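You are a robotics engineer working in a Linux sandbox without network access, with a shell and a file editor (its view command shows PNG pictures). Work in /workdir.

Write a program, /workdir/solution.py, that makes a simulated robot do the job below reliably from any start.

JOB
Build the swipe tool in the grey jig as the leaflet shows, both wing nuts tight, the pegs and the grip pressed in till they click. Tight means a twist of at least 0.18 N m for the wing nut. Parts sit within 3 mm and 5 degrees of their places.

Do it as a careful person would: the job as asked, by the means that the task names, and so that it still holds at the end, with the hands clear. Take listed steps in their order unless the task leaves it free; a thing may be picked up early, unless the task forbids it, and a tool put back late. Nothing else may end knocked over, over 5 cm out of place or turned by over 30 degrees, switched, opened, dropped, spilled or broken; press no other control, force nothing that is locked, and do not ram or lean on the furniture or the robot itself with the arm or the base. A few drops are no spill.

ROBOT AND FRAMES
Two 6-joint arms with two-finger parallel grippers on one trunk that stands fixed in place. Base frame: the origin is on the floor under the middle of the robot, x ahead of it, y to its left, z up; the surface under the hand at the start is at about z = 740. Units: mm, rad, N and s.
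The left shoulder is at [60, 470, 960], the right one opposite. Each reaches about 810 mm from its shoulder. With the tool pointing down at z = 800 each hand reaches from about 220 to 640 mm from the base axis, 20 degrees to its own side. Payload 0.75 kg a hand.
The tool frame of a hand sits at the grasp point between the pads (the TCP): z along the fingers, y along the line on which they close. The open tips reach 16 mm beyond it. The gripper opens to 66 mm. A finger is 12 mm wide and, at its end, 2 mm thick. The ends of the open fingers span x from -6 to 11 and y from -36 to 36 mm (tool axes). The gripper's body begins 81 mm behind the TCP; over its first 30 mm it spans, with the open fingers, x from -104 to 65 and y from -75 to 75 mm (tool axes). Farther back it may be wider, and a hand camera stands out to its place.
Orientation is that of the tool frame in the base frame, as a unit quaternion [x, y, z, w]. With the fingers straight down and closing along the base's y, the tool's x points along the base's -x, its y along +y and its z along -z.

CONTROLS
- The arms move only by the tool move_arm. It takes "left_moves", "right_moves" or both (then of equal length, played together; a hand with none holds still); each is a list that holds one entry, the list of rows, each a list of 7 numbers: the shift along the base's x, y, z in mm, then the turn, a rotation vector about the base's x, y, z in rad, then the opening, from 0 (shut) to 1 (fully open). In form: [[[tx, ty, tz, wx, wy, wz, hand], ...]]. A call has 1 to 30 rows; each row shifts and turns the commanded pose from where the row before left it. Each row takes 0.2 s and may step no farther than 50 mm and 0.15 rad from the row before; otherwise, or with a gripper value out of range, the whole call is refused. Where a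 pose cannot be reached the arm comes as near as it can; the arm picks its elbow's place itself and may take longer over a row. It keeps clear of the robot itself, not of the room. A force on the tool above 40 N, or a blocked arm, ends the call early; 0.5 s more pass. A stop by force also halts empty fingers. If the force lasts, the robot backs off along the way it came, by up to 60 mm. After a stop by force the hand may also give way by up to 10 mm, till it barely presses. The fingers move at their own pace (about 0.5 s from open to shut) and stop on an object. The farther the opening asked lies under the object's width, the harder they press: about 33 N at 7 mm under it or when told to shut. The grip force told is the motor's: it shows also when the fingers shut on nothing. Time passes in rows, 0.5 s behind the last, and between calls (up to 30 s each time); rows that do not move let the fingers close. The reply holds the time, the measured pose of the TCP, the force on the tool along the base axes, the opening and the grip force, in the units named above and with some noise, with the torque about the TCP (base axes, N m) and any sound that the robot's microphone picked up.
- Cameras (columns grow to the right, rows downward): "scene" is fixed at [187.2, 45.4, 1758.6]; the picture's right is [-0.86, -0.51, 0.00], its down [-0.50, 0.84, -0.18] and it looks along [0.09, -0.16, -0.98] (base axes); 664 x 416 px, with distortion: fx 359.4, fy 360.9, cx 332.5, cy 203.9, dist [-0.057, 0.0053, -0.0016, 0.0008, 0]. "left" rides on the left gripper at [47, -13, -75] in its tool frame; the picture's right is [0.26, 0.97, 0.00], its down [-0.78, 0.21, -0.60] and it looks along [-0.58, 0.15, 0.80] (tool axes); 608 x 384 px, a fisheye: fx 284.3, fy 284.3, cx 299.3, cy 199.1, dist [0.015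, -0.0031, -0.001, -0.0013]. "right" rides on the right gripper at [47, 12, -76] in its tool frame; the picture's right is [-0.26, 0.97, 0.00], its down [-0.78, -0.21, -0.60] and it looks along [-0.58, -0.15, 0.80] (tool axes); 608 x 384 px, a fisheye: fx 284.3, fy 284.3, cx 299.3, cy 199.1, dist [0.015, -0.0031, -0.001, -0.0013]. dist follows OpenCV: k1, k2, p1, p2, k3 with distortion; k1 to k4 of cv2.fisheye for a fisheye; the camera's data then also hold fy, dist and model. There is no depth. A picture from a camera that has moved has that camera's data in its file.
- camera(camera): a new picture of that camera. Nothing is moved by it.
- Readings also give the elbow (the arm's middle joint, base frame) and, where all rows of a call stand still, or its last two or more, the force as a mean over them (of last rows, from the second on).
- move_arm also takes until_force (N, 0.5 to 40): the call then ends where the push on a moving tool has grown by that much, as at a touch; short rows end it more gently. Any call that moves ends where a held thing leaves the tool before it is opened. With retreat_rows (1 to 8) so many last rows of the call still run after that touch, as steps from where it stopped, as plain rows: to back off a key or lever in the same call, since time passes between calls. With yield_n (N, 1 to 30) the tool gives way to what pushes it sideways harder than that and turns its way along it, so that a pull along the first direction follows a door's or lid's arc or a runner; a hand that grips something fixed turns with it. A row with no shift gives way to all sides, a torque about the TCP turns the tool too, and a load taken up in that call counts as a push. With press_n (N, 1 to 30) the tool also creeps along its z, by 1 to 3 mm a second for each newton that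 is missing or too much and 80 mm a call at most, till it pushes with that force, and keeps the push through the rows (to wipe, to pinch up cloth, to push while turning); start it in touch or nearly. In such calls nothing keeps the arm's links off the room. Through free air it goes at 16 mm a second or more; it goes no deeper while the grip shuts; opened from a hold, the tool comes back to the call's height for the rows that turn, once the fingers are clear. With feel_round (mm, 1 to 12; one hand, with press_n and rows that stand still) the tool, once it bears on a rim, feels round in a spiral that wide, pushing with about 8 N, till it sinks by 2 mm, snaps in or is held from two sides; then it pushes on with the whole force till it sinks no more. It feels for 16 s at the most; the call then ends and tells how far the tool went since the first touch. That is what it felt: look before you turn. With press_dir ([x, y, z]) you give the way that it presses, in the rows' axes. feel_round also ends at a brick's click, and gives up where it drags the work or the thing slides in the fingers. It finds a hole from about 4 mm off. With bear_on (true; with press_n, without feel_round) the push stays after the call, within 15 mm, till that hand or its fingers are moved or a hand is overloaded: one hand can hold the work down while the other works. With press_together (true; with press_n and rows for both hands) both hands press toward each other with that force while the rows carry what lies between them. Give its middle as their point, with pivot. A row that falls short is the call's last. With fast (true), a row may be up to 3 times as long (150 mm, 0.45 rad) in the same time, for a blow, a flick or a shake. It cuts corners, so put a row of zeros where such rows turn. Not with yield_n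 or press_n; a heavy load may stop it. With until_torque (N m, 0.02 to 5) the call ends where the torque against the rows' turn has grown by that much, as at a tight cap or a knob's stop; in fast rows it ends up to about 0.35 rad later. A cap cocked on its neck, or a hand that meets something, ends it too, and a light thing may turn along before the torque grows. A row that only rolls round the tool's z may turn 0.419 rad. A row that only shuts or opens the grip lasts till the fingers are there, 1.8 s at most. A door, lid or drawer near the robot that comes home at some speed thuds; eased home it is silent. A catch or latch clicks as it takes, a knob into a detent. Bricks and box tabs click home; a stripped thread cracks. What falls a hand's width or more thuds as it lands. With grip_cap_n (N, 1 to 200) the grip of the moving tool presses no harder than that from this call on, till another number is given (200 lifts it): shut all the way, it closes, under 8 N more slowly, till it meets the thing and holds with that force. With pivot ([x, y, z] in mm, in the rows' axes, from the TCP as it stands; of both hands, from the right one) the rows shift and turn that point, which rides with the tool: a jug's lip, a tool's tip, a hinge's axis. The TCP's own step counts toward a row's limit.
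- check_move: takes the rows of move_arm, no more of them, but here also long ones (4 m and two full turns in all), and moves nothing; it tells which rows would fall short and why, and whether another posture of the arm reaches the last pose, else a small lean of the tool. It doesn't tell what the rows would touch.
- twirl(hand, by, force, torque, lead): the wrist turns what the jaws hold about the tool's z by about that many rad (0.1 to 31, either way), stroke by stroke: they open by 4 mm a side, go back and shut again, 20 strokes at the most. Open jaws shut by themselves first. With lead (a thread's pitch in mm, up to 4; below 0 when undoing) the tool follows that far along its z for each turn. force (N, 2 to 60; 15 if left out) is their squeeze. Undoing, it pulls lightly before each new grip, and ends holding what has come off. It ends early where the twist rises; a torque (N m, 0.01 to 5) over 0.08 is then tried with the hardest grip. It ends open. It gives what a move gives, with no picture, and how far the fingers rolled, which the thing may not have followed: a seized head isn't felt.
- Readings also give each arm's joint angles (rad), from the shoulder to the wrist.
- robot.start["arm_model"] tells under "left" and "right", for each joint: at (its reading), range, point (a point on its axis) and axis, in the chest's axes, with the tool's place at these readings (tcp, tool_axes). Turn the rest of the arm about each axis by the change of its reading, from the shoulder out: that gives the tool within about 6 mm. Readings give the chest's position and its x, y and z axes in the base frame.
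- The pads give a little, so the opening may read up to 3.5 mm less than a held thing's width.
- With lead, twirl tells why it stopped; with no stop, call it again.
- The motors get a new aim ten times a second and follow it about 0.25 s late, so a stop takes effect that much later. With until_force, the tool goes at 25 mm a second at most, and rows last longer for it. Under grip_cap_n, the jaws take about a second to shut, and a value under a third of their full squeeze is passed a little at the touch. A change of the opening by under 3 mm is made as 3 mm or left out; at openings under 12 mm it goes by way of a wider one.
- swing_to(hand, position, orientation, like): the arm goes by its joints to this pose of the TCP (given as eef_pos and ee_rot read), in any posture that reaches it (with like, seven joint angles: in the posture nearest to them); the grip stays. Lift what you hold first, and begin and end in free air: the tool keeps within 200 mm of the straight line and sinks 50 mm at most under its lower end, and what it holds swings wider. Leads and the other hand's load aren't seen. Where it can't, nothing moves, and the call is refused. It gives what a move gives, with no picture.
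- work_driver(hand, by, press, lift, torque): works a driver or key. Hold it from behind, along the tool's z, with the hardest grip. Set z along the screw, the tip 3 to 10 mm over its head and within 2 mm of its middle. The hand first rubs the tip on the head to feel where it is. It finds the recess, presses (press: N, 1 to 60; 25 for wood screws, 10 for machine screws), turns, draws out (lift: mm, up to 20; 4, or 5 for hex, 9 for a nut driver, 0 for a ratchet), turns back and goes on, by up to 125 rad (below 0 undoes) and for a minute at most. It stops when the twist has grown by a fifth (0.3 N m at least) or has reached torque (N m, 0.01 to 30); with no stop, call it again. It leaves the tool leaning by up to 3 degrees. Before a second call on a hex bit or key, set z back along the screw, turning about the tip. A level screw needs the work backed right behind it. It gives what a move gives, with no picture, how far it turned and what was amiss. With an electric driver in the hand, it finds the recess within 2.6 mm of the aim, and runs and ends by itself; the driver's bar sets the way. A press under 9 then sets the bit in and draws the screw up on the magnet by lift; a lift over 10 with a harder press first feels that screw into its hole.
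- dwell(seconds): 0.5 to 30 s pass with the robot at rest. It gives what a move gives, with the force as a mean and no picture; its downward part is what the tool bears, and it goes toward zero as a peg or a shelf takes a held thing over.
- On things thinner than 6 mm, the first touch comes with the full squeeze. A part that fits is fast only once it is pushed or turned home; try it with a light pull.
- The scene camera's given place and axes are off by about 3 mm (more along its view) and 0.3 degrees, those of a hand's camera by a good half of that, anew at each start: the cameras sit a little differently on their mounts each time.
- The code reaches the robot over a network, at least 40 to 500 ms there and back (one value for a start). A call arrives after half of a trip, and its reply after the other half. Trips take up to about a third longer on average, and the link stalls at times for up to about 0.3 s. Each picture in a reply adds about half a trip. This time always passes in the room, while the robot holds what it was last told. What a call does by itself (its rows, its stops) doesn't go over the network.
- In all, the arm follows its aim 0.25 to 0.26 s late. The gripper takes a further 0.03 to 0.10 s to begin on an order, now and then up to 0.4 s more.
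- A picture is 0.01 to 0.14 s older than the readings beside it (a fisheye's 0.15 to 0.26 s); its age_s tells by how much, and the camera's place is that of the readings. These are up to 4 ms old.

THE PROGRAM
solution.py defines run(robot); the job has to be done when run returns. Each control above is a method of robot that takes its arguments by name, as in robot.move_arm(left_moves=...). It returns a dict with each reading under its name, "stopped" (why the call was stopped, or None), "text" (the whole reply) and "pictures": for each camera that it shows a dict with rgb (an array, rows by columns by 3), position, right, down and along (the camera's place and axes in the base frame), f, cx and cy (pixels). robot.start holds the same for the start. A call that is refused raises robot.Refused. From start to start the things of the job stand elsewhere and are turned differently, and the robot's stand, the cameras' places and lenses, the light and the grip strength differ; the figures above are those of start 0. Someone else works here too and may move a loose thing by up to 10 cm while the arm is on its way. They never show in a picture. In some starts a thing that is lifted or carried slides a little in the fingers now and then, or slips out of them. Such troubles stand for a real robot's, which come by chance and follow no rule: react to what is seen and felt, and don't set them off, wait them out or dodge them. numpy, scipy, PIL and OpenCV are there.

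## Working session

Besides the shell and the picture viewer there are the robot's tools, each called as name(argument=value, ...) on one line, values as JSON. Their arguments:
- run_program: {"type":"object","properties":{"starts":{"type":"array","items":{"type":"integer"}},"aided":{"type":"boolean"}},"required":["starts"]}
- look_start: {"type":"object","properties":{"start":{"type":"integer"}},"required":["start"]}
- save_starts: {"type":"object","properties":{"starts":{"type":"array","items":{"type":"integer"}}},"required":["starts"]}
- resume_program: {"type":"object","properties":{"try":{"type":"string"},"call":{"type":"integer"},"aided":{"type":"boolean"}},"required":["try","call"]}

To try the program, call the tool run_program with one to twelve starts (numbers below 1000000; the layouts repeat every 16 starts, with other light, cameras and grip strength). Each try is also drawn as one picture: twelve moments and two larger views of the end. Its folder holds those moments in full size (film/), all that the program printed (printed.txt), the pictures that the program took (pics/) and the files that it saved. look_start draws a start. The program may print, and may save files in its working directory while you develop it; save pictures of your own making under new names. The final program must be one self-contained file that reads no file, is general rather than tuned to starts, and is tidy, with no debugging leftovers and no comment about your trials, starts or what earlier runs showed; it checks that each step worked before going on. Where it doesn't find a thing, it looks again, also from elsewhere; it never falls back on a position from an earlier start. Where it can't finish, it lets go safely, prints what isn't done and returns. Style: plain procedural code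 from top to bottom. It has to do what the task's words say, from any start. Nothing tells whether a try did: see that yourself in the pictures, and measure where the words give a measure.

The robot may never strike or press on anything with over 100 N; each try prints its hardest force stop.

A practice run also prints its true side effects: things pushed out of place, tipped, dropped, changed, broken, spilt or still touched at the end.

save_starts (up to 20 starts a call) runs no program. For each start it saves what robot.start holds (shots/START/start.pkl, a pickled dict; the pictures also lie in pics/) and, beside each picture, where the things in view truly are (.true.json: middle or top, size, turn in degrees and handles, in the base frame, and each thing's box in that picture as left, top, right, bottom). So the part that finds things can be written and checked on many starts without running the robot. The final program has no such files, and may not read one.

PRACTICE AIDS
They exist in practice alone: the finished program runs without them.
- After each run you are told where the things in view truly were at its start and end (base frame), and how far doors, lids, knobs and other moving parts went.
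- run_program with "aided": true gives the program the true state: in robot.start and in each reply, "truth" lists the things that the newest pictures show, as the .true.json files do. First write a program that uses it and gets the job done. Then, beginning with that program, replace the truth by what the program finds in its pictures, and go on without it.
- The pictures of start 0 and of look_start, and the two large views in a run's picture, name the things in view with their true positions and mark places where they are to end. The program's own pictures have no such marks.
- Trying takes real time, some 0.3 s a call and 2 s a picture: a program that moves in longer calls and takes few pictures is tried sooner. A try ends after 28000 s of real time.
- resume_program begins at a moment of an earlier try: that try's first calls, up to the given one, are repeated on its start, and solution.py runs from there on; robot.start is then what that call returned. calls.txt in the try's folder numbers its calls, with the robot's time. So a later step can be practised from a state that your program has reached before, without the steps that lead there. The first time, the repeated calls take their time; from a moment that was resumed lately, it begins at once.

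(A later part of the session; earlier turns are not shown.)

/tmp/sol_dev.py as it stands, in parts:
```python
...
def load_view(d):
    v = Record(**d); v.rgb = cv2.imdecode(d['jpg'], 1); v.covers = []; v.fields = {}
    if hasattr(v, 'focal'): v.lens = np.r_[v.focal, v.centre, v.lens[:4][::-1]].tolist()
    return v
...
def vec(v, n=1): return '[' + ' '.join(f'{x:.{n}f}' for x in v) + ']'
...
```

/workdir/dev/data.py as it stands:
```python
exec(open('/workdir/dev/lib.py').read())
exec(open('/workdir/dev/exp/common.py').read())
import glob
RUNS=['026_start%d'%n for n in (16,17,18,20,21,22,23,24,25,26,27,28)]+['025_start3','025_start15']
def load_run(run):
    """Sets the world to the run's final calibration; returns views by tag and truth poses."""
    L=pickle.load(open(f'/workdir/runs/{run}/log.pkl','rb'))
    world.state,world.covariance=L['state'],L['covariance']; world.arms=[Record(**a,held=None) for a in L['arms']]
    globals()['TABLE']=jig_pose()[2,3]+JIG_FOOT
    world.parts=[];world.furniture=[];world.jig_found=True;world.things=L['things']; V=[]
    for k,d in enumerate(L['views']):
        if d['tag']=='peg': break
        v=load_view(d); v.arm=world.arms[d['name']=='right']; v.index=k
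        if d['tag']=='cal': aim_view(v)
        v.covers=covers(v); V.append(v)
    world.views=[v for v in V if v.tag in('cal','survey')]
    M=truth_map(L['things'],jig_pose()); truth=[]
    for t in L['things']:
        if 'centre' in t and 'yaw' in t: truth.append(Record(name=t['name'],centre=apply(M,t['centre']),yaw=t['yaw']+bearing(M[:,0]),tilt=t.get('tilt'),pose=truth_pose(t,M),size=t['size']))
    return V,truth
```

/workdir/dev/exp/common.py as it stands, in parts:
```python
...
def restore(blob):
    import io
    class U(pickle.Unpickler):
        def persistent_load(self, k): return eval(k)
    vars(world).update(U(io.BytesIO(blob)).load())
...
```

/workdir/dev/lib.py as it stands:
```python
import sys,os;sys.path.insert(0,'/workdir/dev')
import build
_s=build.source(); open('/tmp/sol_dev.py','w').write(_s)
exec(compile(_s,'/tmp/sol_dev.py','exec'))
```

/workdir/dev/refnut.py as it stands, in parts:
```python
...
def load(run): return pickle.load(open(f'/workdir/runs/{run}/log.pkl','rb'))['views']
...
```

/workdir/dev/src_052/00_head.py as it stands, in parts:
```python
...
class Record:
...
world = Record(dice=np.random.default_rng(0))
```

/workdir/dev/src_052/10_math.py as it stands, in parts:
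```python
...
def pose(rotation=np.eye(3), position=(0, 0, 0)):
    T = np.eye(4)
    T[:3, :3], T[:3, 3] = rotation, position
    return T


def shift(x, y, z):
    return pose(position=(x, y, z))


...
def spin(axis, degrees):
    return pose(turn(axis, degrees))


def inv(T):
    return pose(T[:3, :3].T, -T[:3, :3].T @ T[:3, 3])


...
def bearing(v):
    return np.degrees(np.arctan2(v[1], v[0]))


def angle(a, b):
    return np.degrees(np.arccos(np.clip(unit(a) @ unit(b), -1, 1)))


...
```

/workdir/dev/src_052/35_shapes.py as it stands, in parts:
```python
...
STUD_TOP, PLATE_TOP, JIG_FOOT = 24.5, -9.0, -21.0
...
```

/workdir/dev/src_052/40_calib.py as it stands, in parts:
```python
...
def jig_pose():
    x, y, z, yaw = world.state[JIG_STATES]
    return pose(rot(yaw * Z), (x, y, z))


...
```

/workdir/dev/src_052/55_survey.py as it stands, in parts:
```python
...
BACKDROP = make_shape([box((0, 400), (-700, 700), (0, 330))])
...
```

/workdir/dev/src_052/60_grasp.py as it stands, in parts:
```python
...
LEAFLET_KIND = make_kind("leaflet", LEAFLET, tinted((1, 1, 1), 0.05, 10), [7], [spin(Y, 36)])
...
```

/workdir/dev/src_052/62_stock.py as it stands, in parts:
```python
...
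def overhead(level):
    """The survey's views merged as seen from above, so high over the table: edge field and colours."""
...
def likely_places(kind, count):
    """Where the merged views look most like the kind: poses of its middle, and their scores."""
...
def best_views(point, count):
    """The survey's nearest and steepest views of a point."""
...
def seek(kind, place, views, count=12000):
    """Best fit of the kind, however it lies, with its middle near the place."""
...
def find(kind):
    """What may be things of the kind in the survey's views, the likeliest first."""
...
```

View /workdir/runs/055_start2009/film.png

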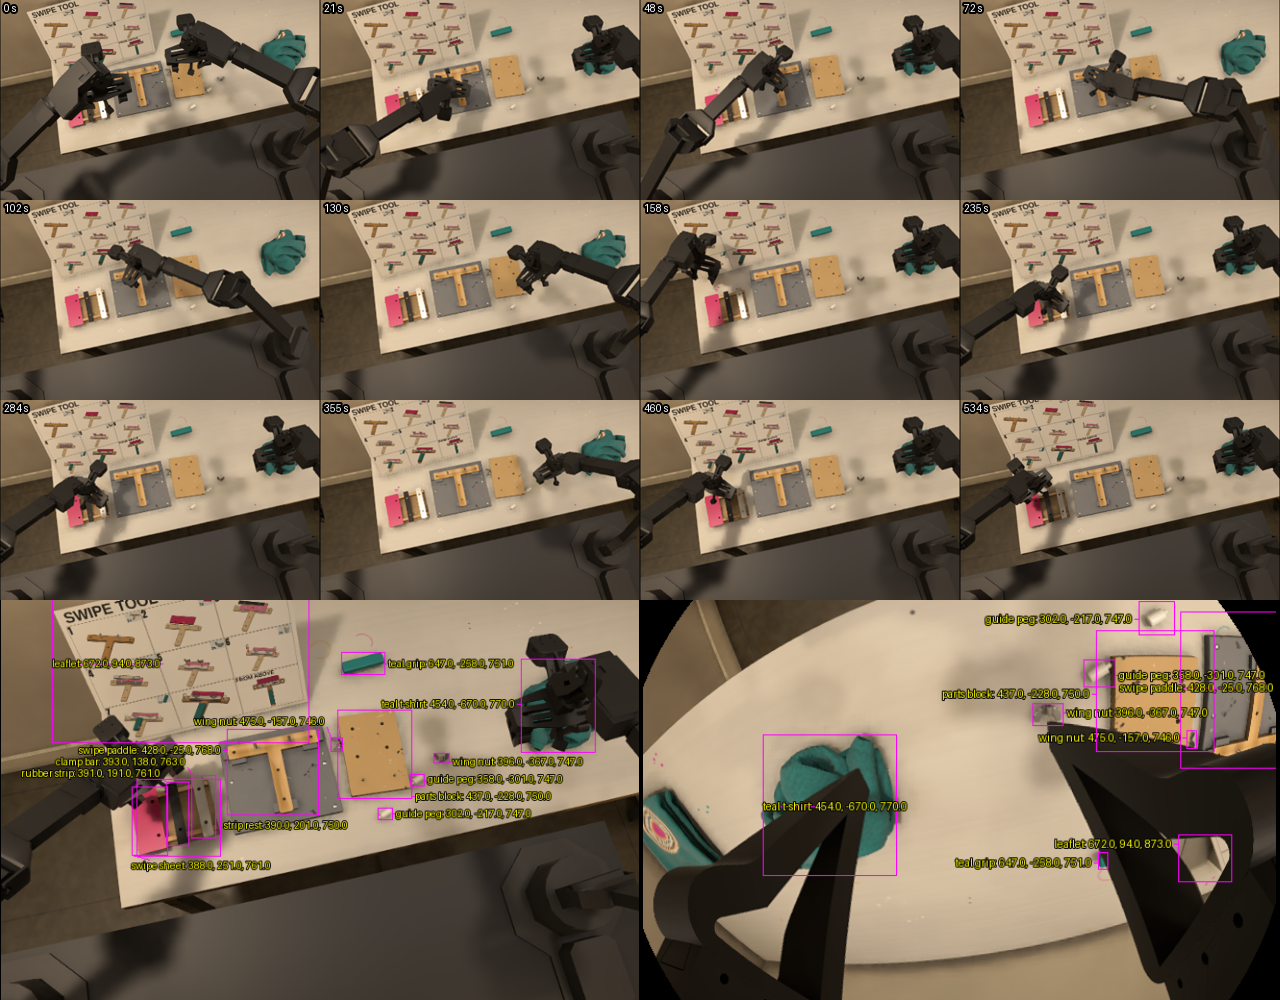

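```bash
cd /workdir; cat > /tmp/a1.py <<'E'
import json,glob,numpy as np,cv2
fs=sorted(glob.glob('runs/053_start2006/pics/*.json'),key=lambda f:int(f.split('/')[-1].split('_')[0]))
out=[]
for f in fs:
    if 'scene' in f: continue
    c=json.load(open(f)); p=np.array(c['position']); d=np.array(c['along'])-0.3*np.array(c['down']); t=(750-p[2])/d[2]; q=p+t*d
    out.append((int(f.split('/')[-1].split('_')[0]),f.split('_')[-1][0],q[0],q[1],np.linalg.norm(t*d)))
# group close-ups
g=[]
for o in out:
    if o[4]<175:
        if g and np.hypot(g[-1][-1][2]-o[2],g[-1][-1][3]-o[3])<30 and o[0]-g[-1][-1][0]<5: g[-1].append(o)
        else: g.append([o])
print(' | '.join(f"{x[0][0]}{x[0][1]}x{len(x)} {np.mean([o[2] for o in x]):.0f},{np.mean([o[3] for o in x]):.0f}" for x in g if len(x)>=3))
E
python3 /tmp/a1.py
cat > /tmp/a2.py <<'E'
exec(open('/workdir/dev/lib.py').read()); exec(open('/workdir/dev/exp/common.py').read())
for s in (2006,2009):
    restore(open(f'/workdir/runs/055_start{s}/cp_stock.pkl','rb').read())
    print(s, jig_pose()[:3,3], bearing(jig_pose()[:,0]))
    for f in world.furniture: print([k for k,v in globals().items() if v is f.shape], vec(f.pose[:3,3]), round(bearing(f.pose[:,1]),1), round(angle(f.pose[:3,2],Z),1), getattr(f,'merit',0))
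E
python3 /tmp/a2.py
```

```text
109lx3 491,354 | 117lx3 497,292 | 124lx3 504,238 | 131lx3 261,-16 | 139rx3 537,-81 | 148lx3 320,202 | 157rx6 564,-149 | 172lx6 540,237 | 188rx6 294,-88 | 203lx3 523,238 | 210lx6 559,248 | 224lx3 585,421 | 230lx3 440,230 | 237lx3 491,354 | 291lx3 498,293 | 343lx3 504,236 | 416rx4 538,-83 | 447lx6 397,7 | 483lx3 401,-2 | 512lx3 384,-5 | 663lx3 495,16 | 891lx3 505,14 | 901lx4 317,201 | 931lx4 430,125 | 1313lx4 499,102 | 1324rx7 294,-91 | 1437rx6 561,-147 | 1449rx6 500,-24 | 1470lx7 501,44 | 1545rx6 561,-148 | 1563lx4 501,12 | 1571lx6 595,433 | 1644rx6 563,-148 | 1658lx3 505,116 | 1671lx3 497,11 | 1677lx6 496,84 | 1750rx6 561,-148 | 1764lx6 502,117 | 1777lx3 335,165 | 1783lx3 575,438 | 1794lx3 522,8 | 1863rx6 564,-147 | 1881lx3 528,10 | 1890lx3 333,163 | 1896lx5 498,123 | 1969rx6 565,-147 | 1984lx6 502,117 | 1997lx3 338,168 | 2008lx4 498,10 | 2016lx3 255,29 | 2084rx3 560,-150 | 2098lx3 505,115 | 2104lx3 339,169 | 2171rx6 564,-148 | 2184lx6 501,118 | 2203lx3 536,141 | 2270rx6 563,-148 | 2283lx3 477,-10 | 2290lx3 340,169 | 2296lx3 588,439 | 2302lx6 496,113 | 2376rx3 560,-150 | 2383lx3 336,163 | 2389lx6 495,128 | 2468rx6 560,-148 | 2489lx8 499,115 | 2506lx3 497,135 | 2575rx3 568,-147 | 2581rx7 520,0 | 2599rx7 519,8 | 2614lx6 498,43 | 2686rx6 562,-147 | 2699lx3 591,440 | 2705lx6 339,176 | 2734lx3 523,104
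2006 [491.56  77.32 761.  ] 0.4232938607552961
['LEAFLET'] [633.5 -20.5 739.9] 97.3 35.0 4.102381675018813
['BLOCK'] [431.1 -136.1 739.9] 92.0 0.1 8.368570276281787
['REST'] [485.8 304.7 739.9] -82.9 0.0 0
2009 [496.71 -20.84 761.  ] 0.5769132169332274
['BACKDROP'] [555.7 -21.1 740.0] 90.4 36.0 0
['BLOCK'] [440.8 -224.6 740.4] -93.4 0.6 6.35841280295113
['REST'] [390.1 201.5 739.6] -86.6 0.1 0
```

```bash
cd /workdir; cat dev/tstock.py | head -40; cat > /tmp/a3.py <<'E'
import json,glob,numpy as np
seen={}
for f in glob.glob('shots/*/pics/000_scene.true.json'):
    s=int(f.split('/')[1]); t={x['name']:x for x in json.load(open(f))['things']}
    if 'leaflet' in t and 'swipe paddle' in t: seen.setdefault(s%16,(t['leaflet'],t['swipe paddle']))
    elif 'leaflet' not in t: pass
for f in glob.glob('shots/*/pics/000_[lr]*.true.json'):
    s=int(f.split('/')[1]); t={x['name']:x for x in json.load(open(f))['things']}
    t2={x['name']:x for x in json.load(open(f'shots/{s}/pics/000_scene.true.json'))['things']}; t={**t2,**t}
    if 'leaflet' in t and 'swipe paddle' in t: seen.setdefault(s%16,(t['leaflet'],t['swipe paddle']))
for k in sorted(seen):
    l,p=seen[k]; h=np.array(p['centre'])+(67.5,0,0); c=np.array(l['centre'])-h; a=np.radians(l['yaw']+90)
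    print(k,h[:2],c,l['yaw'],l['size'],'foot at ends',[(round(c[0]-97-y*np.sin(a)),round(c[1]+y)) for y in(-210,210)])
E
python3 /tmp/a3.py
cat > /tmp/a2.py <<'E'
import glob
exec(open('/workdir/dev/lib.py').read()); exec(open('/workdir/dev/exp/common.py').read())
for f in sorted(glob.glob('/workdir/runs/0[45]*/cp_stock.pkl')):
    try: restore(open(f,'rb').read())
    except Exception as e: continue
    s=int(f.split('start')[1].split('/')[0].split('_')[0])
    t=world.furniture[0]; r=inv(jig_pose())@t.pose
    print(f.split('/')[3],s%16,[k for k,v in globals().items() if v is t.shape], vec(r[:3,3]), round(bearing(r[:,1]),1), round(angle(r[:3,2],Z),1), round(getattr(t,'merit',0),1))
E
python3 /tmp/a2.py
```

```text
exec(open('/workdir/dev/data.py').read())
NAMES={'leaflet':LEAFLET_KIND,'parts block':BLOCK_KIND,**{k:KINDS[k] for k in ('swipe sheet','rubber strip','clamp bar','teal grip')},'strip rest':REST_KIND,**{k:KINDS[k] for k in ('wing nut','guide peg')}}
DUMP={}
for run in eval('RUNS'+sys.argv[1]):
    V,truth=load_run(run); t0=time.time(); world.layers={}; out=[]
    for nm,kind in NAMES.items():
        FITS=find(kind); hit=set(); line=''; things=[]
        for t in list({tuple(t.centre.round(-1)):t for t in truth if t.name==nm}.values()):
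            c=t.centre if nm!='leaflet' else apply(pose(turn(Z,t.yaw+90),(*t.centre[:2],TABLE))@shift(-96,0,0)@spin(Y,36),kind.middle)
            d=np.array([np.linalg.norm(apply(f.pose,kind.middle)-c) for f in FITS]); ks=np.flatnonzero(d<(12 if nm=='leaflet' else 8)); hit|=set(np.flatnonzero(d<12))
            k=max(ks,key=lambda k:FITS[k].merit) if len(ks) else d.argmin(); line+=f' {FITS[k].merit:.1f}'+(f'({d[k]:.0f}mm)' if d[k]>2 else ''); things.append(FITS[k])
        if not kind.long: DUMP[run,nm]=[(f.merit,f.score,k in hit) for k,f in enumerate(FITS)]; pickle.dump(DUMP,open('/tmp/rank%s.pkl'%sys.argv[1],'wb'))
        out.append(nm.split()[-1][:4]+line+f' /{max([0]+[f.merit for k,f in enumerate(FITS) if k not in hit]):.1f}')
        (world.parts if kind.grasps else world.furniture).extend(FITS[:1] if kind.long else things)
        if nm=='leaflet': world.layers={}
    print(run[-2:],' | '.join(out),f'{time.time()-t0:.0f}s',flush=True)
0 [445.5 -75. ] [ 273.5 -120.   105. ] -90.0 [420.0, 193.0, 265.0] foot at ends [(176, -330), (176, 90)]
1 [495.5  75. ] [200.5 117.  105. ] -91.0 [420.0, 193.0, 265.0] foot at ends [(100, -93), (107, 327)]
3 [495.5 -25. ] [208.5  71.  105. ] -87.0 [420.0, 193.0, 265.0] foot at ends [(122, -139), (101, 281)]
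6 [494.5  75. ] [234.5 -81.  105. ] -85.0 [420.0, 193.0, 265.0] foot at ends [(156, -291), (119, 129)]
9 [495.5 -25. ] [159.5 119.  105. ] -85.0 [420.0, 193.0, 265.0] foot at ends [(81, -91), (44, 329)]
15 [495.5 -25. ] [225.5  61.  105. ] -90.0 [420.0, 193.0, 265.0] foot at ends [(128, -149), (128, 271)]
042_start100 4 ['LEAFLET'] [115.3 -91.0 -17.7] 89.6 35.4 4.7
042_start106 10 ['LEAFLET'] [146.3 0.4 -19.7] 84.5 35.0 5.5
042_start97 1 ['LEAFLET'] [103.8 122.9 -17.7] 89.1 34.2 5.4
042_start98 2 ['LEAFLET'] [175.0 93.0 -16.1] 88.9 32.7 6.1
045_start114 2 ['LEAFLET'] [173.6 92.2 -15.5] 88.3 34.2 6.1
045_start115 3 ['LEAFLET'] [112.2 63.6 -17.3] 93.6 35.4 5.8
045_start117 5 ['LEAFLET'] [160.0 5.6 -17.6] 90.5 37.3 5.4
045_start122 10 ['LEAFLET'] [145.1 0.1 -18.5] 84.8 36.1 5.1
046_start134 6 ['LEAFLET'] [136.1 -91.2 -16.0] 95.1 35.1 5.2
046_start135 7 ['LEAFLET'] [174.7 83.5 -17.9] 82.8 32.9 6.5
046_start137 9 ['LEAFLET'] [64.7 102.2 -18.0] 95.7 36.3 4.0
046_start140 12 ['LEAFLET'] [191.1 50.6 -16.3] 81.7 33.7 5.7
047_start130 2 ['LEAFLET'] [177.9 84.5 -18.1] 88.3 34.0 6.3
047_start141 13 ['LEAFLET'] [163.8 50.3 -17.3] 93.6 33.9 5.5
048_start130 2 ['LEAFLET'] [175.0 93.1 -16.1] 88.2 34.8 5.9
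048_start141 13 ['LEAFLET'] [165.0 50.4 -18.1] 93.1 33.3 6.4
049_start152 8 ['LEAFLET'] [177.7 66.2 -17.3] 99.9 35.5 6.3
049_start157 13 ['LEAFLET'] [164.2 57.0 -17.8] 92.3 35.4 5.7
049_start158 14 ['LEAFLET'] [187.0 -27.8 -17.0] 85.2 34.7 5.9
049_start159 15 ['LEAFLET'] [126.8 69.2 -15.1] 89.5 35.5 4.7
050_start160 0 ['LEAFLET'] [176.8 -126.3 -16.9] 89.2 36.2 5.1
050_start161 1 ['LEAFLET'] [104.2 115.2 -19.0] 89.1 37.3 5.6
050_start163 3 ['LEAFLET'] [112.9 73.2 -18.2] 92.6 34.7 5.7
050_start170 10 ['LEAFLET'] [152.0 -3.2 -25.8] 82.8 34.8 4.2
051_start177 1 ['LEAFLET'] [104.0 110.8 -18.7] 89.2 35.9 5.8
051_start179 3 ['LEAFLET'] [111.9 64.3 -17.0] 93.3 34.8 5.6
051_start180 4 ['LEAFLET'] [124.0 -48.2 -26.7] 90.2 37.0 4.3
051_start186 10 ['LEAFLET'] [144.6 0.4 -18.1] 84.4 34.9 4.7
055_start2006 6 ['LEAFLET'] [141.2 -98.8 -21.1] 96.9 35.0 4.1
055_start2009 9 ['BACKDROP'] [59.0 -0.9 -21.0] 89.8 36.0 0
```

```bash
cd /workdir; ls runs/*/log.pkl | wc -l; ls runs/*/log.pkl | tr '\n' ' '; cat > dev/stocklib.py <<'E'
import glob,sys,time
exec(open('/workdir/dev/lib.py').read()); exec(open('/workdir/dev/exp/common.py').read())
def load_stock(run):
    folder=sorted(glob.glob('/workdir/runs/'+run+'*'),key=len)[0]
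    restore(open(folder+'/cp_stock.pkl','rb').read())
    L=pickle.load(open(folder+'/log.pkl','rb')); V=[]; count={'left':0,'right':0}
    for d in L['views']:
        if d.get('fits'): break
        count[d['name']]+=1
        if count[d['name']]>2: V.append(load_view(d))
    world.views=V; world.layers={}; old=world.furniture, world.parts
    world.parts=[]; world.furniture=[Record(shape=BACKDROP, pose=jig_pose() @ shift(60, 0, JIG_FOOT) @ spin(Y, 36))]
    return old
E
cat > /tmp/a4.py <<'E'
exec(open('/workdir/dev/stocklib.py').read())
ims=[]
for run in ('055_start2006','055_start2009'):
    load_stock(run); t=time.time()
    places=likely_places(LEAFLET_KIND,4)
    for p,s in places: r=inv(jig_pose())@p; print(vec(r[:3,3]),round(bearing(r[:,0]),1),s)
    leads=find(LEAFLET_KIND)
    for l in leads: r=inv(jig_pose())@l.pose; print(vec(r[:3,3]),round(bearing(r[:,1]),1),round(angle(r[:3,2],Z),1),round(l.merit,1))
    print(time.time()-t,len(world.views))
    L=overhead(7); a=(L.colours[...,::-1]*170).clip(0,255).astype(np.uint8); b=cv2.cvtColor((128-L.field[...,0]*-250).clip(0,255).astype(np.uint8),cv2.COLOR_GRAY2BGR)
    ims+= [a,b]
cv2.imwrite('/tmp/m.png',np.hstack([i[:830,:470] for i in ims]))
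E
python3 /tmp/a4.py
```

```text
63
runs/003_start0/log.pkl runs/005_start0/log.pkl runs/006_start0/log.pkl runs/008_start0/log.pkl runs/008_start3/log.pkl runs/009_start0/log.pkl runs/010_start0/log.pkl runs/010_start3/log.pkl runs/011_start0/log.pkl runs/012_start0/log.pkl runs/012_start3/log.pkl runs/013_start0/log.pkl runs/014_start0/log.pkl runs/015_start0/log.pkl runs/016_start0/log.pkl runs/017_start0/log.pkl runs/018_start0/log.pkl runs/019_start0/log.pkl runs/020_start0/log.pkl runs/021_start0/log.pkl runs/022_start0/log.pkl runs/023_start0/log.pkl runs/024_start15/log.pkl runs/024_start3/log.pkl runs/025_start15/log.pkl runs/025_start3/log.pkl runs/026_start16/log.pkl runs/026_start17/log.pkl runs/026_start18/log.pkl runs/026_start20/log.pkl runs/026_start21/log.pkl runs/026_start22/log.pkl runs/026_start23/log.pkl runs/026_start24/log.pkl runs/026_start25/log.pkl runs/026_start26/log.pkl runs/026_start27/log.pkl runs/026_start28/log.pkl runs/028_start3/log.pkl runs/030_start41/log.pkl runs/031_start41/log.pkl runs/032_start41/log.pkl runs/033_start41/log.pkl runs/034_start48/log.pkl runs/034_start49/log.pkl runs/034_start50/log.pkl runs/037_start91/log.pkl runs/038_start91/log.pkl runs/039_start91/log.pkl runs/040_start91/log.pkl runs/041_start91/log.pkl runs/043_start106/log.pkl runs/044_start106/log.pkl runs/050_start160/log.pkl runs/050_start161/log.pkl runs/050_start163/log.pkl runs/050_start170/log.pkl runs/051_start177/log.pkl runs/051_start179/log.pkl runs/051_start180/log.pkl runs/051_start186/log.pkl runs/055_start2006/log.pkl runs/055_start2009/log.pkl [135.6 -91.0 -14.0] 4.9 0.06904997
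[147.9 -112.3 -14.0] 4.9 0.054285012
[145.7 -78.6 -14.0] 4.9 0.05164079
[152.6 -162.4 -14.0] 4.9 0.051604282
[147.4 -102.1 -27.4] 95.5 37.9 4.1
[142.6 -96.8 -23.2] 96.0 34.2 3.9
[141.6 -97.5 -21.6] 96.1 35.7 3.8
[147.6 -119.2 -26.4] 96.6 36.3 3.6
7.583049774169922 36
[62.3 104.4 -14.0] 4.8 0.049364798
[58.9 143.2 -14.0] 4.8 0.041727893
[64.6 81.9 -14.0] 4.8 0.04066506
[179.4 -309.3 -14.0] 6.0 0.038349845
[59.9 117.9 -19.1] 94.6 34.7 3.1
[61.1 101.9 -19.6] 95.3 36.1 3.1
[65.2 102.9 -21.7] 95.3 34.0 2.9
[159.8 -161.3 -9.3] 96.1 36.1 1.9
7.930594444274902 37
```

View /tmp/m.png

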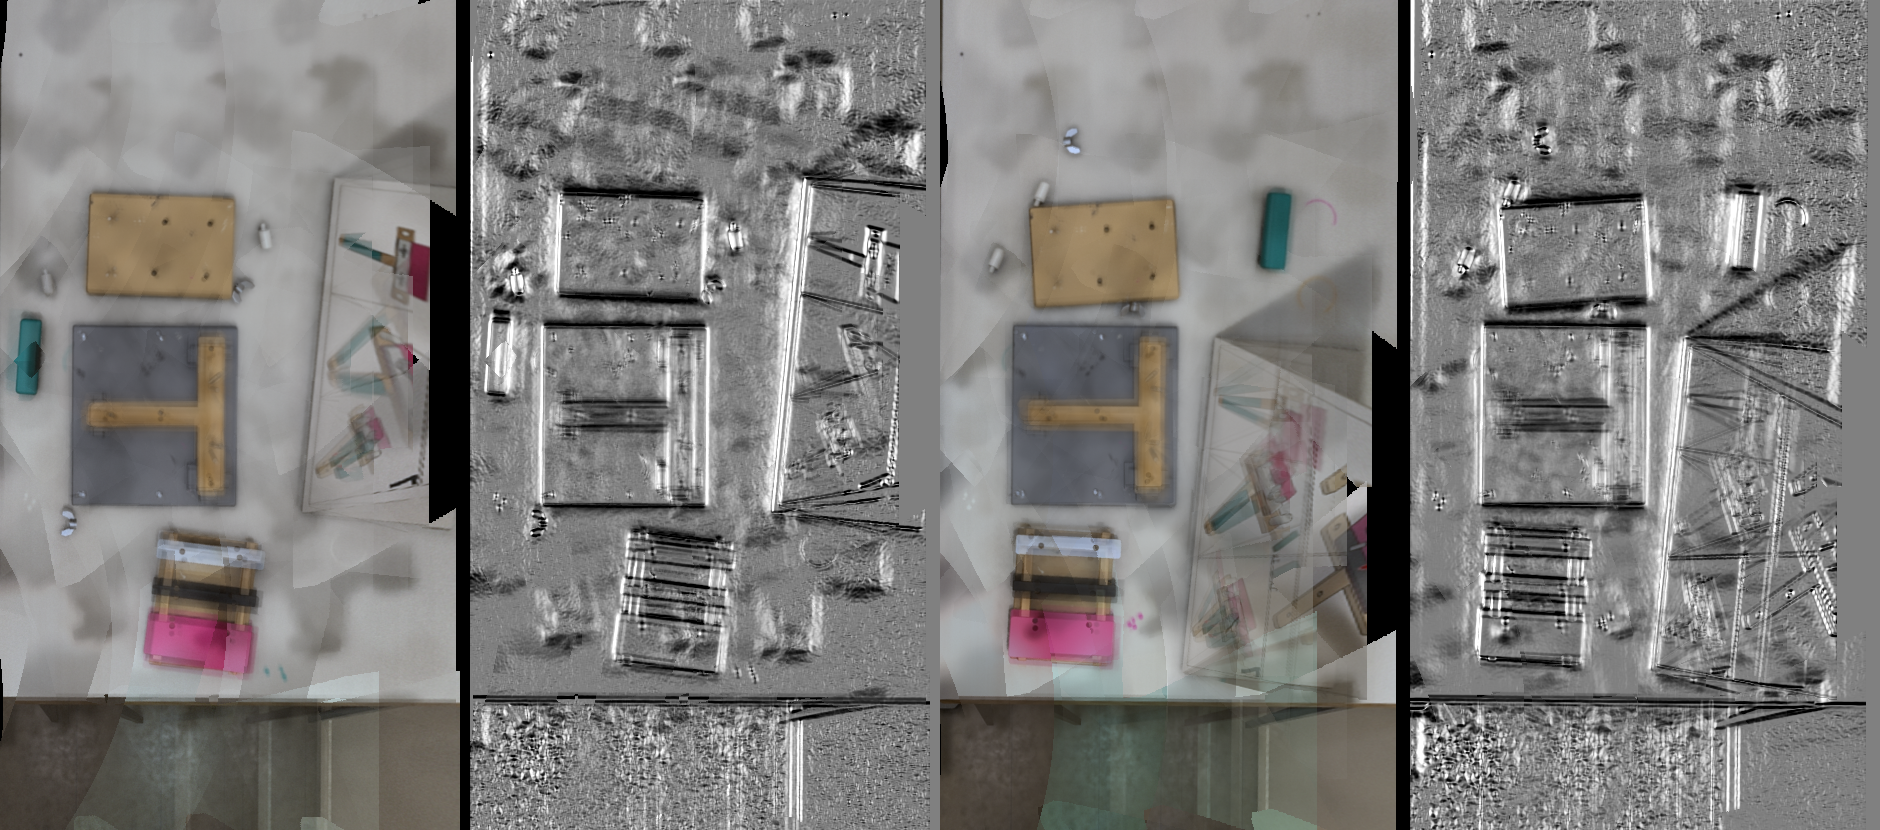

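```bash
cd /workdir; cat > /tmp/a5.py <<'E'
exec(open('/workdir/dev/stocklib.py').read())
for run in sys.argv[1:]:
    load_stock(run); t=time.time()
    places=likely_places(LEAFLET_KIND,4)
    r=inv(jig_pose())@places[0][0]; print(run,vec(r[:3,3],0),round(bearing(r[:,0]),1),vec([s*100 for p,s in places]))
    for n in (8,20):
        out=[]
        for p,s in places[:3]+[(shift(90,-150*np.sign(r[1,3]),0)@places[0][0],0)]:
            f=seek(LEAFLET_KIND,p,best_views(p[:3,3],n),6000); r=inv(jig_pose())@f.pose
            out.append(f"{vec(r[:3,3],0)} {bearing(r[:,1]):.0f} {angle(r[:3,2],Z):.0f} m{f.merit:.1f}")
        print('   ',n,' | '.join(out),round(time.time()-t),flush=True)
E
python3 /tmp/a5.py 055_start2006 050_start160 050_start161 050_start163 050_start170 > /tmp/o1 & python3 /tmp/a5.py 055_start2009 051_start177 051_start179 051_start180 051_start186 > /tmp/o2; wait; cat /tmp/o1 /tmp/o2
```

```text
055_start2006 [136 -91 -14] 4.9 [6.9 5.4 5.2 5.2]
    8 [143 -97 -23] 96 34 m3.9 | [142 -97 -22] 96 36 m3.8 | [148 -119 -26] 97 36 m3.6 | [238 -106 -16] 94 35 m0.9 6
    20 [139 -92 -20] 95 37 m4.6 | [146 -103 -26] 96 36 m4.7 | [146 -102 -26] 96 36 m4.8 | [244 -52 -23] 97 35 m1.0 11
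050_start160 [176 -119 -14] -0.3 [7.4 6.8 6.3 6.2]
    8 [177 -122 -17] 89 35 m4.4 | [177 -115 -17] 89 37 m4.8 | [177 -114 -17] 89 39 m5.0 | [261 -114 -15] 88 35 m1.2 6
    20 [177 -122 -17] 89 36 m4.8 | [172 -120 -20] 89 34 m3.9 | [177 -128 -17] 90 35 m4.1 | [258 -141 -37] 89 36 m1.4 11
050_start161 [102 114 -14] -1.2 [5.9 4.7 4.7 4.5]
    8 [104 113 -19] 89 36 m4.7 | [104 117 -19] 89 36 m4.9 | [104 113 -19] 89 36 m4.8 | [195 93 -28] 89 35 m1.2 6
    20 [104 125 -17] 89 35 m6.5 | [104 118 -17] 89 34 m5.7 | [104 123 -18] 89 36 m6.3 | [194 94 -28] 90 35 m1.2 13
050_start163 [111 65 -14] 2.3 [7.4 6.7 6.5 6.4]
    8 [112 72 -18] 93 35 m4.9 | [113 66 -18] 93 36 m4.4 | [113 74 -18] 93 34 m5.6 | [194 78 -12] 93 36 m1.4 6
    20 [112 73 -17] 93 34 m6.5 | [112 72 -17] 93 34 m6.0 | [112 73 -18] 92 34 m6.4 | [195 5 -25] 91 34 m1.0 12
050_start170 [151 -6 -14] -6.4 [6.1 5.7 5.5 5.4]
    8 [153 10 -24] 86 36 m4.3 | [157 23 -27] 84 37 m3.8 | [142 7 -18] 82 35 m3.9 | [215 -31 -34] 84 37 m1.1 6
    20 [152 -13 -26] 84 36 m4.9 | [157 25 -26] 83 37 m4.7 | [145 0 -18] 84 35 m5.1 | [231 100 -16] 85 36 m0.7 12
055_start2009 [62 104 -14] 4.8 [4.9 4.2 4.1 3.8]
    8 [61 102 -20] 95 36 m3.1 | [65 103 -22] 95 34 m2.9 | [60 118 -19] 95 35 m3.1 | [160 -108 -14] 95 35 m1.5 6
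    20 [60 117 -20] 95 34 m4.2 | [64 102 -17] 95 36 m5.9 | [61 109 -19] 96 34 m4.3 | [147 290 -22] 96 35 m1.1 12
051_start177 [102 114 -14] -1.0 [6.2 5.0 4.9 4.9]
    8 [105 114 -20] 89 36 m4.8 | [104 122 -19] 89 34 m5.7 | [104 114 -19] 89 35 m4.8 | [188 84 -22] 89 34 m1.3 6
    20 [104 124 -17] 89 34 m7.3 | [103 123 -17] 89 35 m7.0 | [104 122 -18] 89 34 m6.9 | [200 38 -35] 90 35 m1.1 13
051_start179 [110 64 -14] 2.6 [7.2 6.2 6.0 6.0]
    8 [115 61 -20] 94 36 m5.2 | [112 64 -17] 93 35 m5.5 | [115 57 -20] 94 36 m5.0 | [201 26 -15] 94 36 m1.1 6
    20 [112 73 -18] 93 34 m6.6 | [113 75 -18] 92 34 m6.1 | [114 66 -19] 94 35 m6.1 | [202 26 -15] 94 36 m1.1 12
051_start180 [113 -86 -14] -0.1 [8.5 7.1 6.3 6.0]
    8 [122 -99 -27] 90 35 m3.7 | [114 -101 -15] 90 37 m4.0 | [115 -85 -17] 90 36 m3.6 | [201 -109 -20] 89 35 m0.8 6
    20 [122 -93 -27] 90 36 m4.7 | [121 -96 -26] 88 37 m4.4 | [116 -91 -23] 90 36 m4.2 | [208 206 -25] 91 36 m0.8 12
051_start186 [141 4 -14] -5.4 [7.2 6.9 6.5 6.4]
    8 [144 11 -17] 84 34 m4.7 | [146 32 -16] 82 34 m4.6 | [144 -3 -18] 86 35 m4.4 | [244 -8 -26] 84 37 m0.9 7
    20 [148 18 -19] 85 34 m5.6 | [146 30 -16] 83 36 m5.7 | [149 21 -21] 84 33 m5.5 | [208 -29 -27] 83 35 m1.1 12
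```

```bash
cd /workdir/dev; cat src/20_arm.py src/35_shapes.py
```

```text
# ---------------------------------------------------------------- arms

JOINT_AXES = (2, 1, 1, 2, 1, 2)
JOINT_LOW = np.array([-2.8, -1.3, 0.34, -2.85, 0.22, -2.9])
JOINT_HIGH = np.array([2.8, 1.4, 2.6, 2.85, 2.1, 2.9])
JOINT_NOISE = np.array([1.8, 1.8, 3, 6, 4, 7]) * 1e-3
BACK_OFF = np.array([8, 26, 20, 22, 18, 22]) * 1e-3
BIAS_LIMIT = np.array([8, 8, 10, 0.04, 0.04, 0.04])
JOINT_STIFFNESS = np.array([200, 280, 260, 90, 90, 10]) * 1e3
FULL_OPEN = 66.0
FINGERTIP, PAD = np.array([3.5, 0, 15.7]), np.array([3.5, 0, 11.5])


def chain(arm, angles):
    """Nominal tool pose, and the twist of each joint, for the given joint angles."""
    R, point, twists = np.eye(3), arm.shoulder, np.zeros((6, 6))
    for i, length in enumerate((0, arm.upper, arm.fore, 0, 0, arm.hand)):
        a = R[:, JOINT_AXES[i]]
        twists[:, i] = (point[1] * a[2] - point[2] * a[1], point[2] * a[0] - point[0] * a[2],
                        point[0] * a[1] - point[1] * a[0], *a)
        R = rot(a * angles[i]) @ R
        point = point + length * R[:, 2]
    return pose(R, point), twists


def nominal_pose(arm, angles):
    return chain(arm, angles)[0]


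def nominal_angles(arm, T):
    """Elbow-up joint angles for one nominal tool pose or a stack of them."""
    d = T[..., :3, 3] - arm.hand * T[..., :3, 2] - arm.shoulder
    a0, out = np.arctan2(d[..., 1], d[..., 0]), np.hypot(d[..., 0], d[..., 1])
    cosine = (out ** 2 + d[..., 2] ** 2 - arm.upper ** 2 - arm.fore ** 2) / (2 * arm.upper * arm.fore)
    a2 = np.arccos(np.clip(cosine, -1, 1))
    a1 = np.arctan2(out, d[..., 2]) - np.arctan2(arm.fore * np.sin(a2), arm.upper + arm.fore * np.cos(a2))
    c0, s0, c, s = np.cos(a0), np.sin(a0), np.cos(a1 + a2), np.sin(a1 + a2)
    back = np.stack([c0 * c, s0 * c, -s, -s0, c0, 0 * c, c0 * s, s0 * s, c], -1)
    M = back.reshape(a0.shape + (3, 3)) @ T[..., :3, :3]
    return np.stack([a0, a1, a2, np.arctan2(M[..., 1, 2], M[..., 0, 2]),
                     np.arccos(np.clip(M[..., 2, 2], -1, 1)), np.arctan2(M[..., 2, 1], -M[..., 2, 0])], -1)


def footing(arm):
    """How the whole arm truly stands, against its nominal place."""
    return shift(*arm.shoulder) @ small(world.state[arm.states[18:]]) @ shift(*-arm.shoulder)


def tool_at(arm, angles):
    return footing(arm) @ nominal_pose(arm, angles)


def angles_for(arm, T):
    return nominal_angles(arm, inv(footing(arm)) @ T)


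def slack(arm, angles):
    """Distance of true joint angles from the nearest limit; negative where a pose is out of reach."""
    angles = angles - world.state[arm.states[:6]]
    return np.minimum((angles - JOINT_LOW) * (1, 2, 0.45, 1, 1, 1), (JOINT_HIGH - angles) * (1, 2, 1, 1, 1, 1)).min(-1)


def reach(arm, tools):
    return slack(arm, angles_for(arm, tools))


def read_pose(name, reply):
    return pose(Rotation.from_quat(reply[name + "_ee_rot"]).as_matrix(), reply[name + "_eef_pos"])


def make_arm(name, index, start):
    model = start["arm_model"][name]
    chest = pose(np.array(start["chest axes"]).T, start["chest position"])
    shoulder, elbow, wrist, tcp = apply(chest, model["point"] + [model["tcp"]])[[1, 3, 5, 7]]
    arm = Record(name=name, shoulder=shoulder, upper=np.linalg.norm(elbow - shoulder),
                 fore=np.linalg.norm(wrist - elbow), hand=np.linalg.norm(tcp - wrist),
                 side=np.sign(shoulder[1]), states=24 * index + np.arange(24), held=None, parked=False,
                 oriented=False)
    reading = pose(Rotation.from_matrix(chest[:3, :3] @ np.transpose(model["tool_axes"])).as_matrix(), tcp)
    arm.mount = inv(reading) @ camera_pose(start["pictures"][name])
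    arm.reading = arm.aim = arm.last_look = nominal_angles(arm, reading)
    arm.width = arm.opening = FULL_OPEN
    arm.way, arm.bias, arm.landings = np.zeros(6), np.zeros(6), 0
    arm.play = np.array([2.7, 11, 8.3, 2.5, 4.5, 2]) * 1e-3
    arm.doubt = np.tile(np.diag([0.005, 0.0012]) ** 2, (6, 1, 1))
    arm.command, arm.adrift = command_for(arm, arm.reading), False
    return arm


def trailing(arm, angles):
    """How far each joint trails its command: by the arm's weight, and by friction in the way that it turns."""
    upper, fore = np.sin(angles[1]), np.sin(angles[1] + angles[2])
    return arm.way * arm.play - (0, 0.023 * upper + 0.003 * fore, 0.009 * fore, 0, 0, 0)


def command_for(arm, angles):
    return nominal_pose(arm, angles + trailing(arm, angles))


def offsets(arm, reading):
    """True minus read joint angles; the local part fades away from where it was last seen."""
    state = world.state[arm.states]
    return state[:6] + state[12:18] * np.exp(-np.linalg.norm(reading - arm.last_look) / LOCAL_RANGE)


def true_angles(arm):
    return arm.reading + offsets(arm, arm.reading)


def tool(arm):
    return tool_at(arm, true_angles(arm))


def note(reply):
    for arm in world.arms:
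        arm.reading = nominal_angles(arm, read_pose(arm.name, reply))
        arm.width = reply[arm.name + "_width"]
    world.reply, world.heard = reply, world.heard + reply["text"].partition("heard:")[2].partition("\n")[0]


def restart(arm):
    """The robot has given up its commanded pose; the next free move will show where that now is."""
    arm.aim, arm.way = arm.reading, np.zeros(6)
    arm.command, arm.adrift = command_for(arm, arm.reading), True


def send(arm, commands, **options):
    """Plays commanded poses, one to a row, at the arm's present opening."""
    rows = []
    for T in commands:
        step = gap(T, arm.command)
        parts = int(np.ceil(max(np.linalg.norm(step[:3]) / 48, np.linalg.norm(step[3:]) / 0.14, 1)))
        step = np.r_[(step[:3] / parts).round(1), (step[3:] / parts).round(4)]
        rows += [[*map(float, step), float(np.clip(arm.opening / FULL_OPEN, 0, 1))]] * parts
        arm.command = pose(rot(parts * step[3:]) @ arm.command[:3, :3], arm.command[:3, 3] + parts * step[:3])
    for first in range(0, len(rows), 30):
        reply = world.robot.move_arm(**{arm.name + "_moves": [rows[first:first + 30]]}, **options)
        note(reply)
        trace(arm, rows[first:first + 30], reply)  # DBG
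        if reply["stopped"]:
            restart(arm)
            raise Failed(reply["stopped"].split(";")[0])


def learn_play(arm, turned):
    """Tracks the robot's commanded pose, and each joint's play, from how far the joints have stopped short."""
    command = nominal_angles(arm, arm.command)
    arm.doubt += np.linalg.norm(turned) * np.diag([0.002, 0.0003]) ** 2
    for j in np.flatnonzero((turned * arm.way > 0.015) & (abs(arm.aim - arm.reading) < 0.04)):
        h, miss = np.array([1, arm.way[j]]), arm.aim[j] - arm.reading[j]
        gain = arm.doubt[j] @ h / (h @ arm.doubt[j] @ h + JOINT_NOISE[j] ** 2)
        command[j] -= gain[0] * miss
        arm.play[j] = np.clip(arm.play[j] + gain[1] * miss, 0.001, 0.03)
        arm.doubt[j] -= np.outer(gain, h @ arm.doubt[j])
    arm.command = nominal_pose(arm, command)


def drive(arm, path, learn=True):
    """Follows true joint angles, leading each joint by its play in the way that it turns."""
    before, commands = arm.reading, []
    arm.aim, arm.way = arm.reading, np.zeros(6)
    for angles in path:
        step = angles - offsets(arm, angles - world.state[arm.states[:6]]) - arm.aim
        step[abs(step) < 3e-4] = 0
        arm.aim, arm.way = arm.aim + step, np.where(step == 0, arm.way, np.sign(step))
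        commands.append(command_for(arm, arm.aim))
    send(arm, commands + commands[-1:])
    if np.linalg.norm(gap(nominal_pose(arm, arm.aim), nominal_pose(arm, arm.reading)) * (1, 1, 1, 900, 900, 900)) > 35:
        print('   restart in drive', vec(gap(nominal_pose(arm, arm.aim), nominal_pose(arm, arm.reading)) * DEG))  # DBG
        restart(arm)
    elif arm.adrift:
        arm.command, arm.adrift = command_for(arm, arm.reading), (arm.way * (arm.reading - before))[1] < 0.015
    elif learn and arm.reading[2] > 0.55:
        learn_play(arm, arm.reading - before)


def line(arm, A, B, step=25.0):
    """Joint angles along the straight way between two tool poses."""
    d = gap(B, A)
    rows = int(np.ceil(max(np.linalg.norm(d[:3]), 250 * np.linalg.norm(d[3:]), 1e-3) / step))
    return angles_for(arm, np.array([blend(A, B, (k + 1) / rows) for k in range(rows)]))


def sweep(a, b):
    """Joint angles along the straight way between two postures."""
    rows = int(np.ceil(max((abs(b - a) * [600, 600, 500, 250, 300, 250]).max(), 1) / 28))
    return a + np.outer(np.arange(1, rows + 1) / rows, b - a)


def jacobian(arm, point):
    """Shift of a point and turn of the tool per joint angle."""
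    twists = adjoint(footing(arm)) @ chain(arm, true_angles(arm))[1]
    return np.vstack([twists[:3] + np.cross(twists[3:].T, point).T, twists[3:]])


def aimed_off(arm, T, point=PAD):
    """Joint angles to ask for, so that the tool's point gets to where it is at T."""
    return angles_for(arm, pose(rot(arm.bias[3:]) @ T[:3, :3], apply(T, point) + arm.bias[:3]) @ shift(*-point))


def ease_off(arm):
    """Takes the lead off all joints but the shoulder, so that their friction holds them still."""
    lead = arm.way * arm.play * (1, 0, 1, 1, 1, 1)
    send(arm, [nominal_pose(arm, nominal_angles(arm, arm.command) - lead)] * 2)


def land(arm, T, point=PAD, tolerance=0.5, tries=8, arc=None):
    """Comes down to T along one short way, so that the joints' play repeats and can be aimed off.
    Arc: the way on which the shoulder alone is to go on down; a miss along it counts for little."""
    back = angles_for(arm, raised(T, 14)) - angles_for(arm, T)
    back = np.where(back < 0, -1, 1) * np.maximum(abs(back), BACK_OFF)
    for attempt in range(tries):
        drive(arm, aimed_off(arm, T, point) + np.outer((1, 1, 0.58, 0.32, 0.16, 0.06, 0), back), learn=False)
        if arc is not None:
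            ease_off(arm)
        miss = gap(T @ shift(*point), tool(arm) @ shift(*point))
        arm.bias = np.clip(arm.bias + miss / (1.15 + 0.55 * min(arm.landings, 5)), -BIAS_LIMIT, BIAS_LIMIT)
        arm.landings += 1
        error = np.linalg.norm(np.r_[miss[:3] + miss[2] * (-Z if arc is None else arc), miss[2:] * (0.2, 15, 15, 25)])
        if error < tolerance * (1 + 0.06 * attempt):
            break
    if np.linalg.norm(miss[:3]) > 10:
        restart(arm)
        raise Failed(f"the {arm.name} arm falls short")
    arm.error = error  # DBG


def poise(arm, T, point, tolerance):
    """Lands the tool just short of T, on the arc along which the shoulder will carry its point there."""
    arc = jacobian(arm, apply(tool(arm), point))[:3, 1]
    arc /= -arc[2]
    land(arm, shift(*-3.5 * arc) @ T, point, tolerance, 20, arc)


def sink(arm, depth, step=6.0, up=Z):
    """Lowers the command straight down from a landing."""
    rows = int(abs(depth) / step) + 1
    send(arm, [shift(*-up * depth * min(k / rows, 1)) @ arm.command for k in range(1, rows + 2)])


def feel_down(arm, depth):
    """Sinks by the shoulder alone, so far or until something bears the tool; tells whether the way was free."""
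    command, levels = nominal_angles(arm, arm.command), [apply(tool(arm), PAD)[2]]
    while levels[0] - levels[-1] < depth:
        command[1] += 0.002
        send(arm, [nominal_pose(arm, command)] * 2)
        levels.append(apply(tool(arm), PAD)[2])
        report_step(arm)  # DBG
        if len(levels) > 5 and levels[-5] - levels[-1] < 1:
            break
    report_felt()  # DBG
    return levels[0] - levels[-1] >= depth


def set_fingers(arm, opening, force=200, rows=3):
    opening = min(opening, FULL_OPEN)
    if opening != arm.opening:
        arm.opening = opening
        send(arm, [arm.command] * rows, grip_cap_n=force)
    return arm.width
# ---------------------------------------------------------------- shapes

STUD, PEG_HOLE, GRIP_HOLES = 36.0, 82.0, (-58.0, -122.0)
STUD_TOP, PLATE_TOP, JIG_FOOT = 24.5, -9.0, -21.0


def paddle_shape():
    edges = [edge((15, -91, 0), (15, 91, 0), X), edge((-150, -8, 0), (-150, 8, 0), -X)]
    for s in (-1, 1):
        edges += [edge((-15, 16 * s, 0), (-15, 91 * s, 0), -X), edge((-11, 95 * s, 0), (11, 95 * s, 0), s * Y),
                  edge((-143, 14 * s, 0), (-17, 14 * s, 0), s * Y), hole((0, PEG_HOLE * s, -0.85), 3.35)]
    edges += [hole((x, 0, -0.85), 3.35) for x in GRIP_HOLES]
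    solids = [box((-15, 15), (-95, 95), (-8, -1)), box((-150, -15), (-14, 14), (-8, -1))]
    edges = np.vstack(edges)
    edges[:, 17] = 1
    return make_shape(solids + [post(0, STUD * s, 3.5, 0, STUD_TOP) for s in (-1, 1)], edges)


def jig_shape():
    solids = [box((-168.25, 33.25), (-110.3, 110.3), (JIG_FOOT, -10.9))]
    edges = hull_edges(solids[0], 5, radius=1.75, key=(-0.4, -0.4, -0.2))
    for s in (-1, 1):
        solids += [box((-27, -15), (60 * s, 90 * s), (-8, 0)), box((-14, 14), (95 * s, 105 * s), (-8, 0)),
                   box((-145, -125), (14 * s, 24 * s), (-8, 0))]
    return make_shape(solids, edges[edges[:, 2] > -11])


PADDLE, JIG = paddle_shape(), jig_shape()
PLATE = make_shape([box((-170, 35), (-112, 112), (JIG_FOOT, PLATE_TOP))])
```

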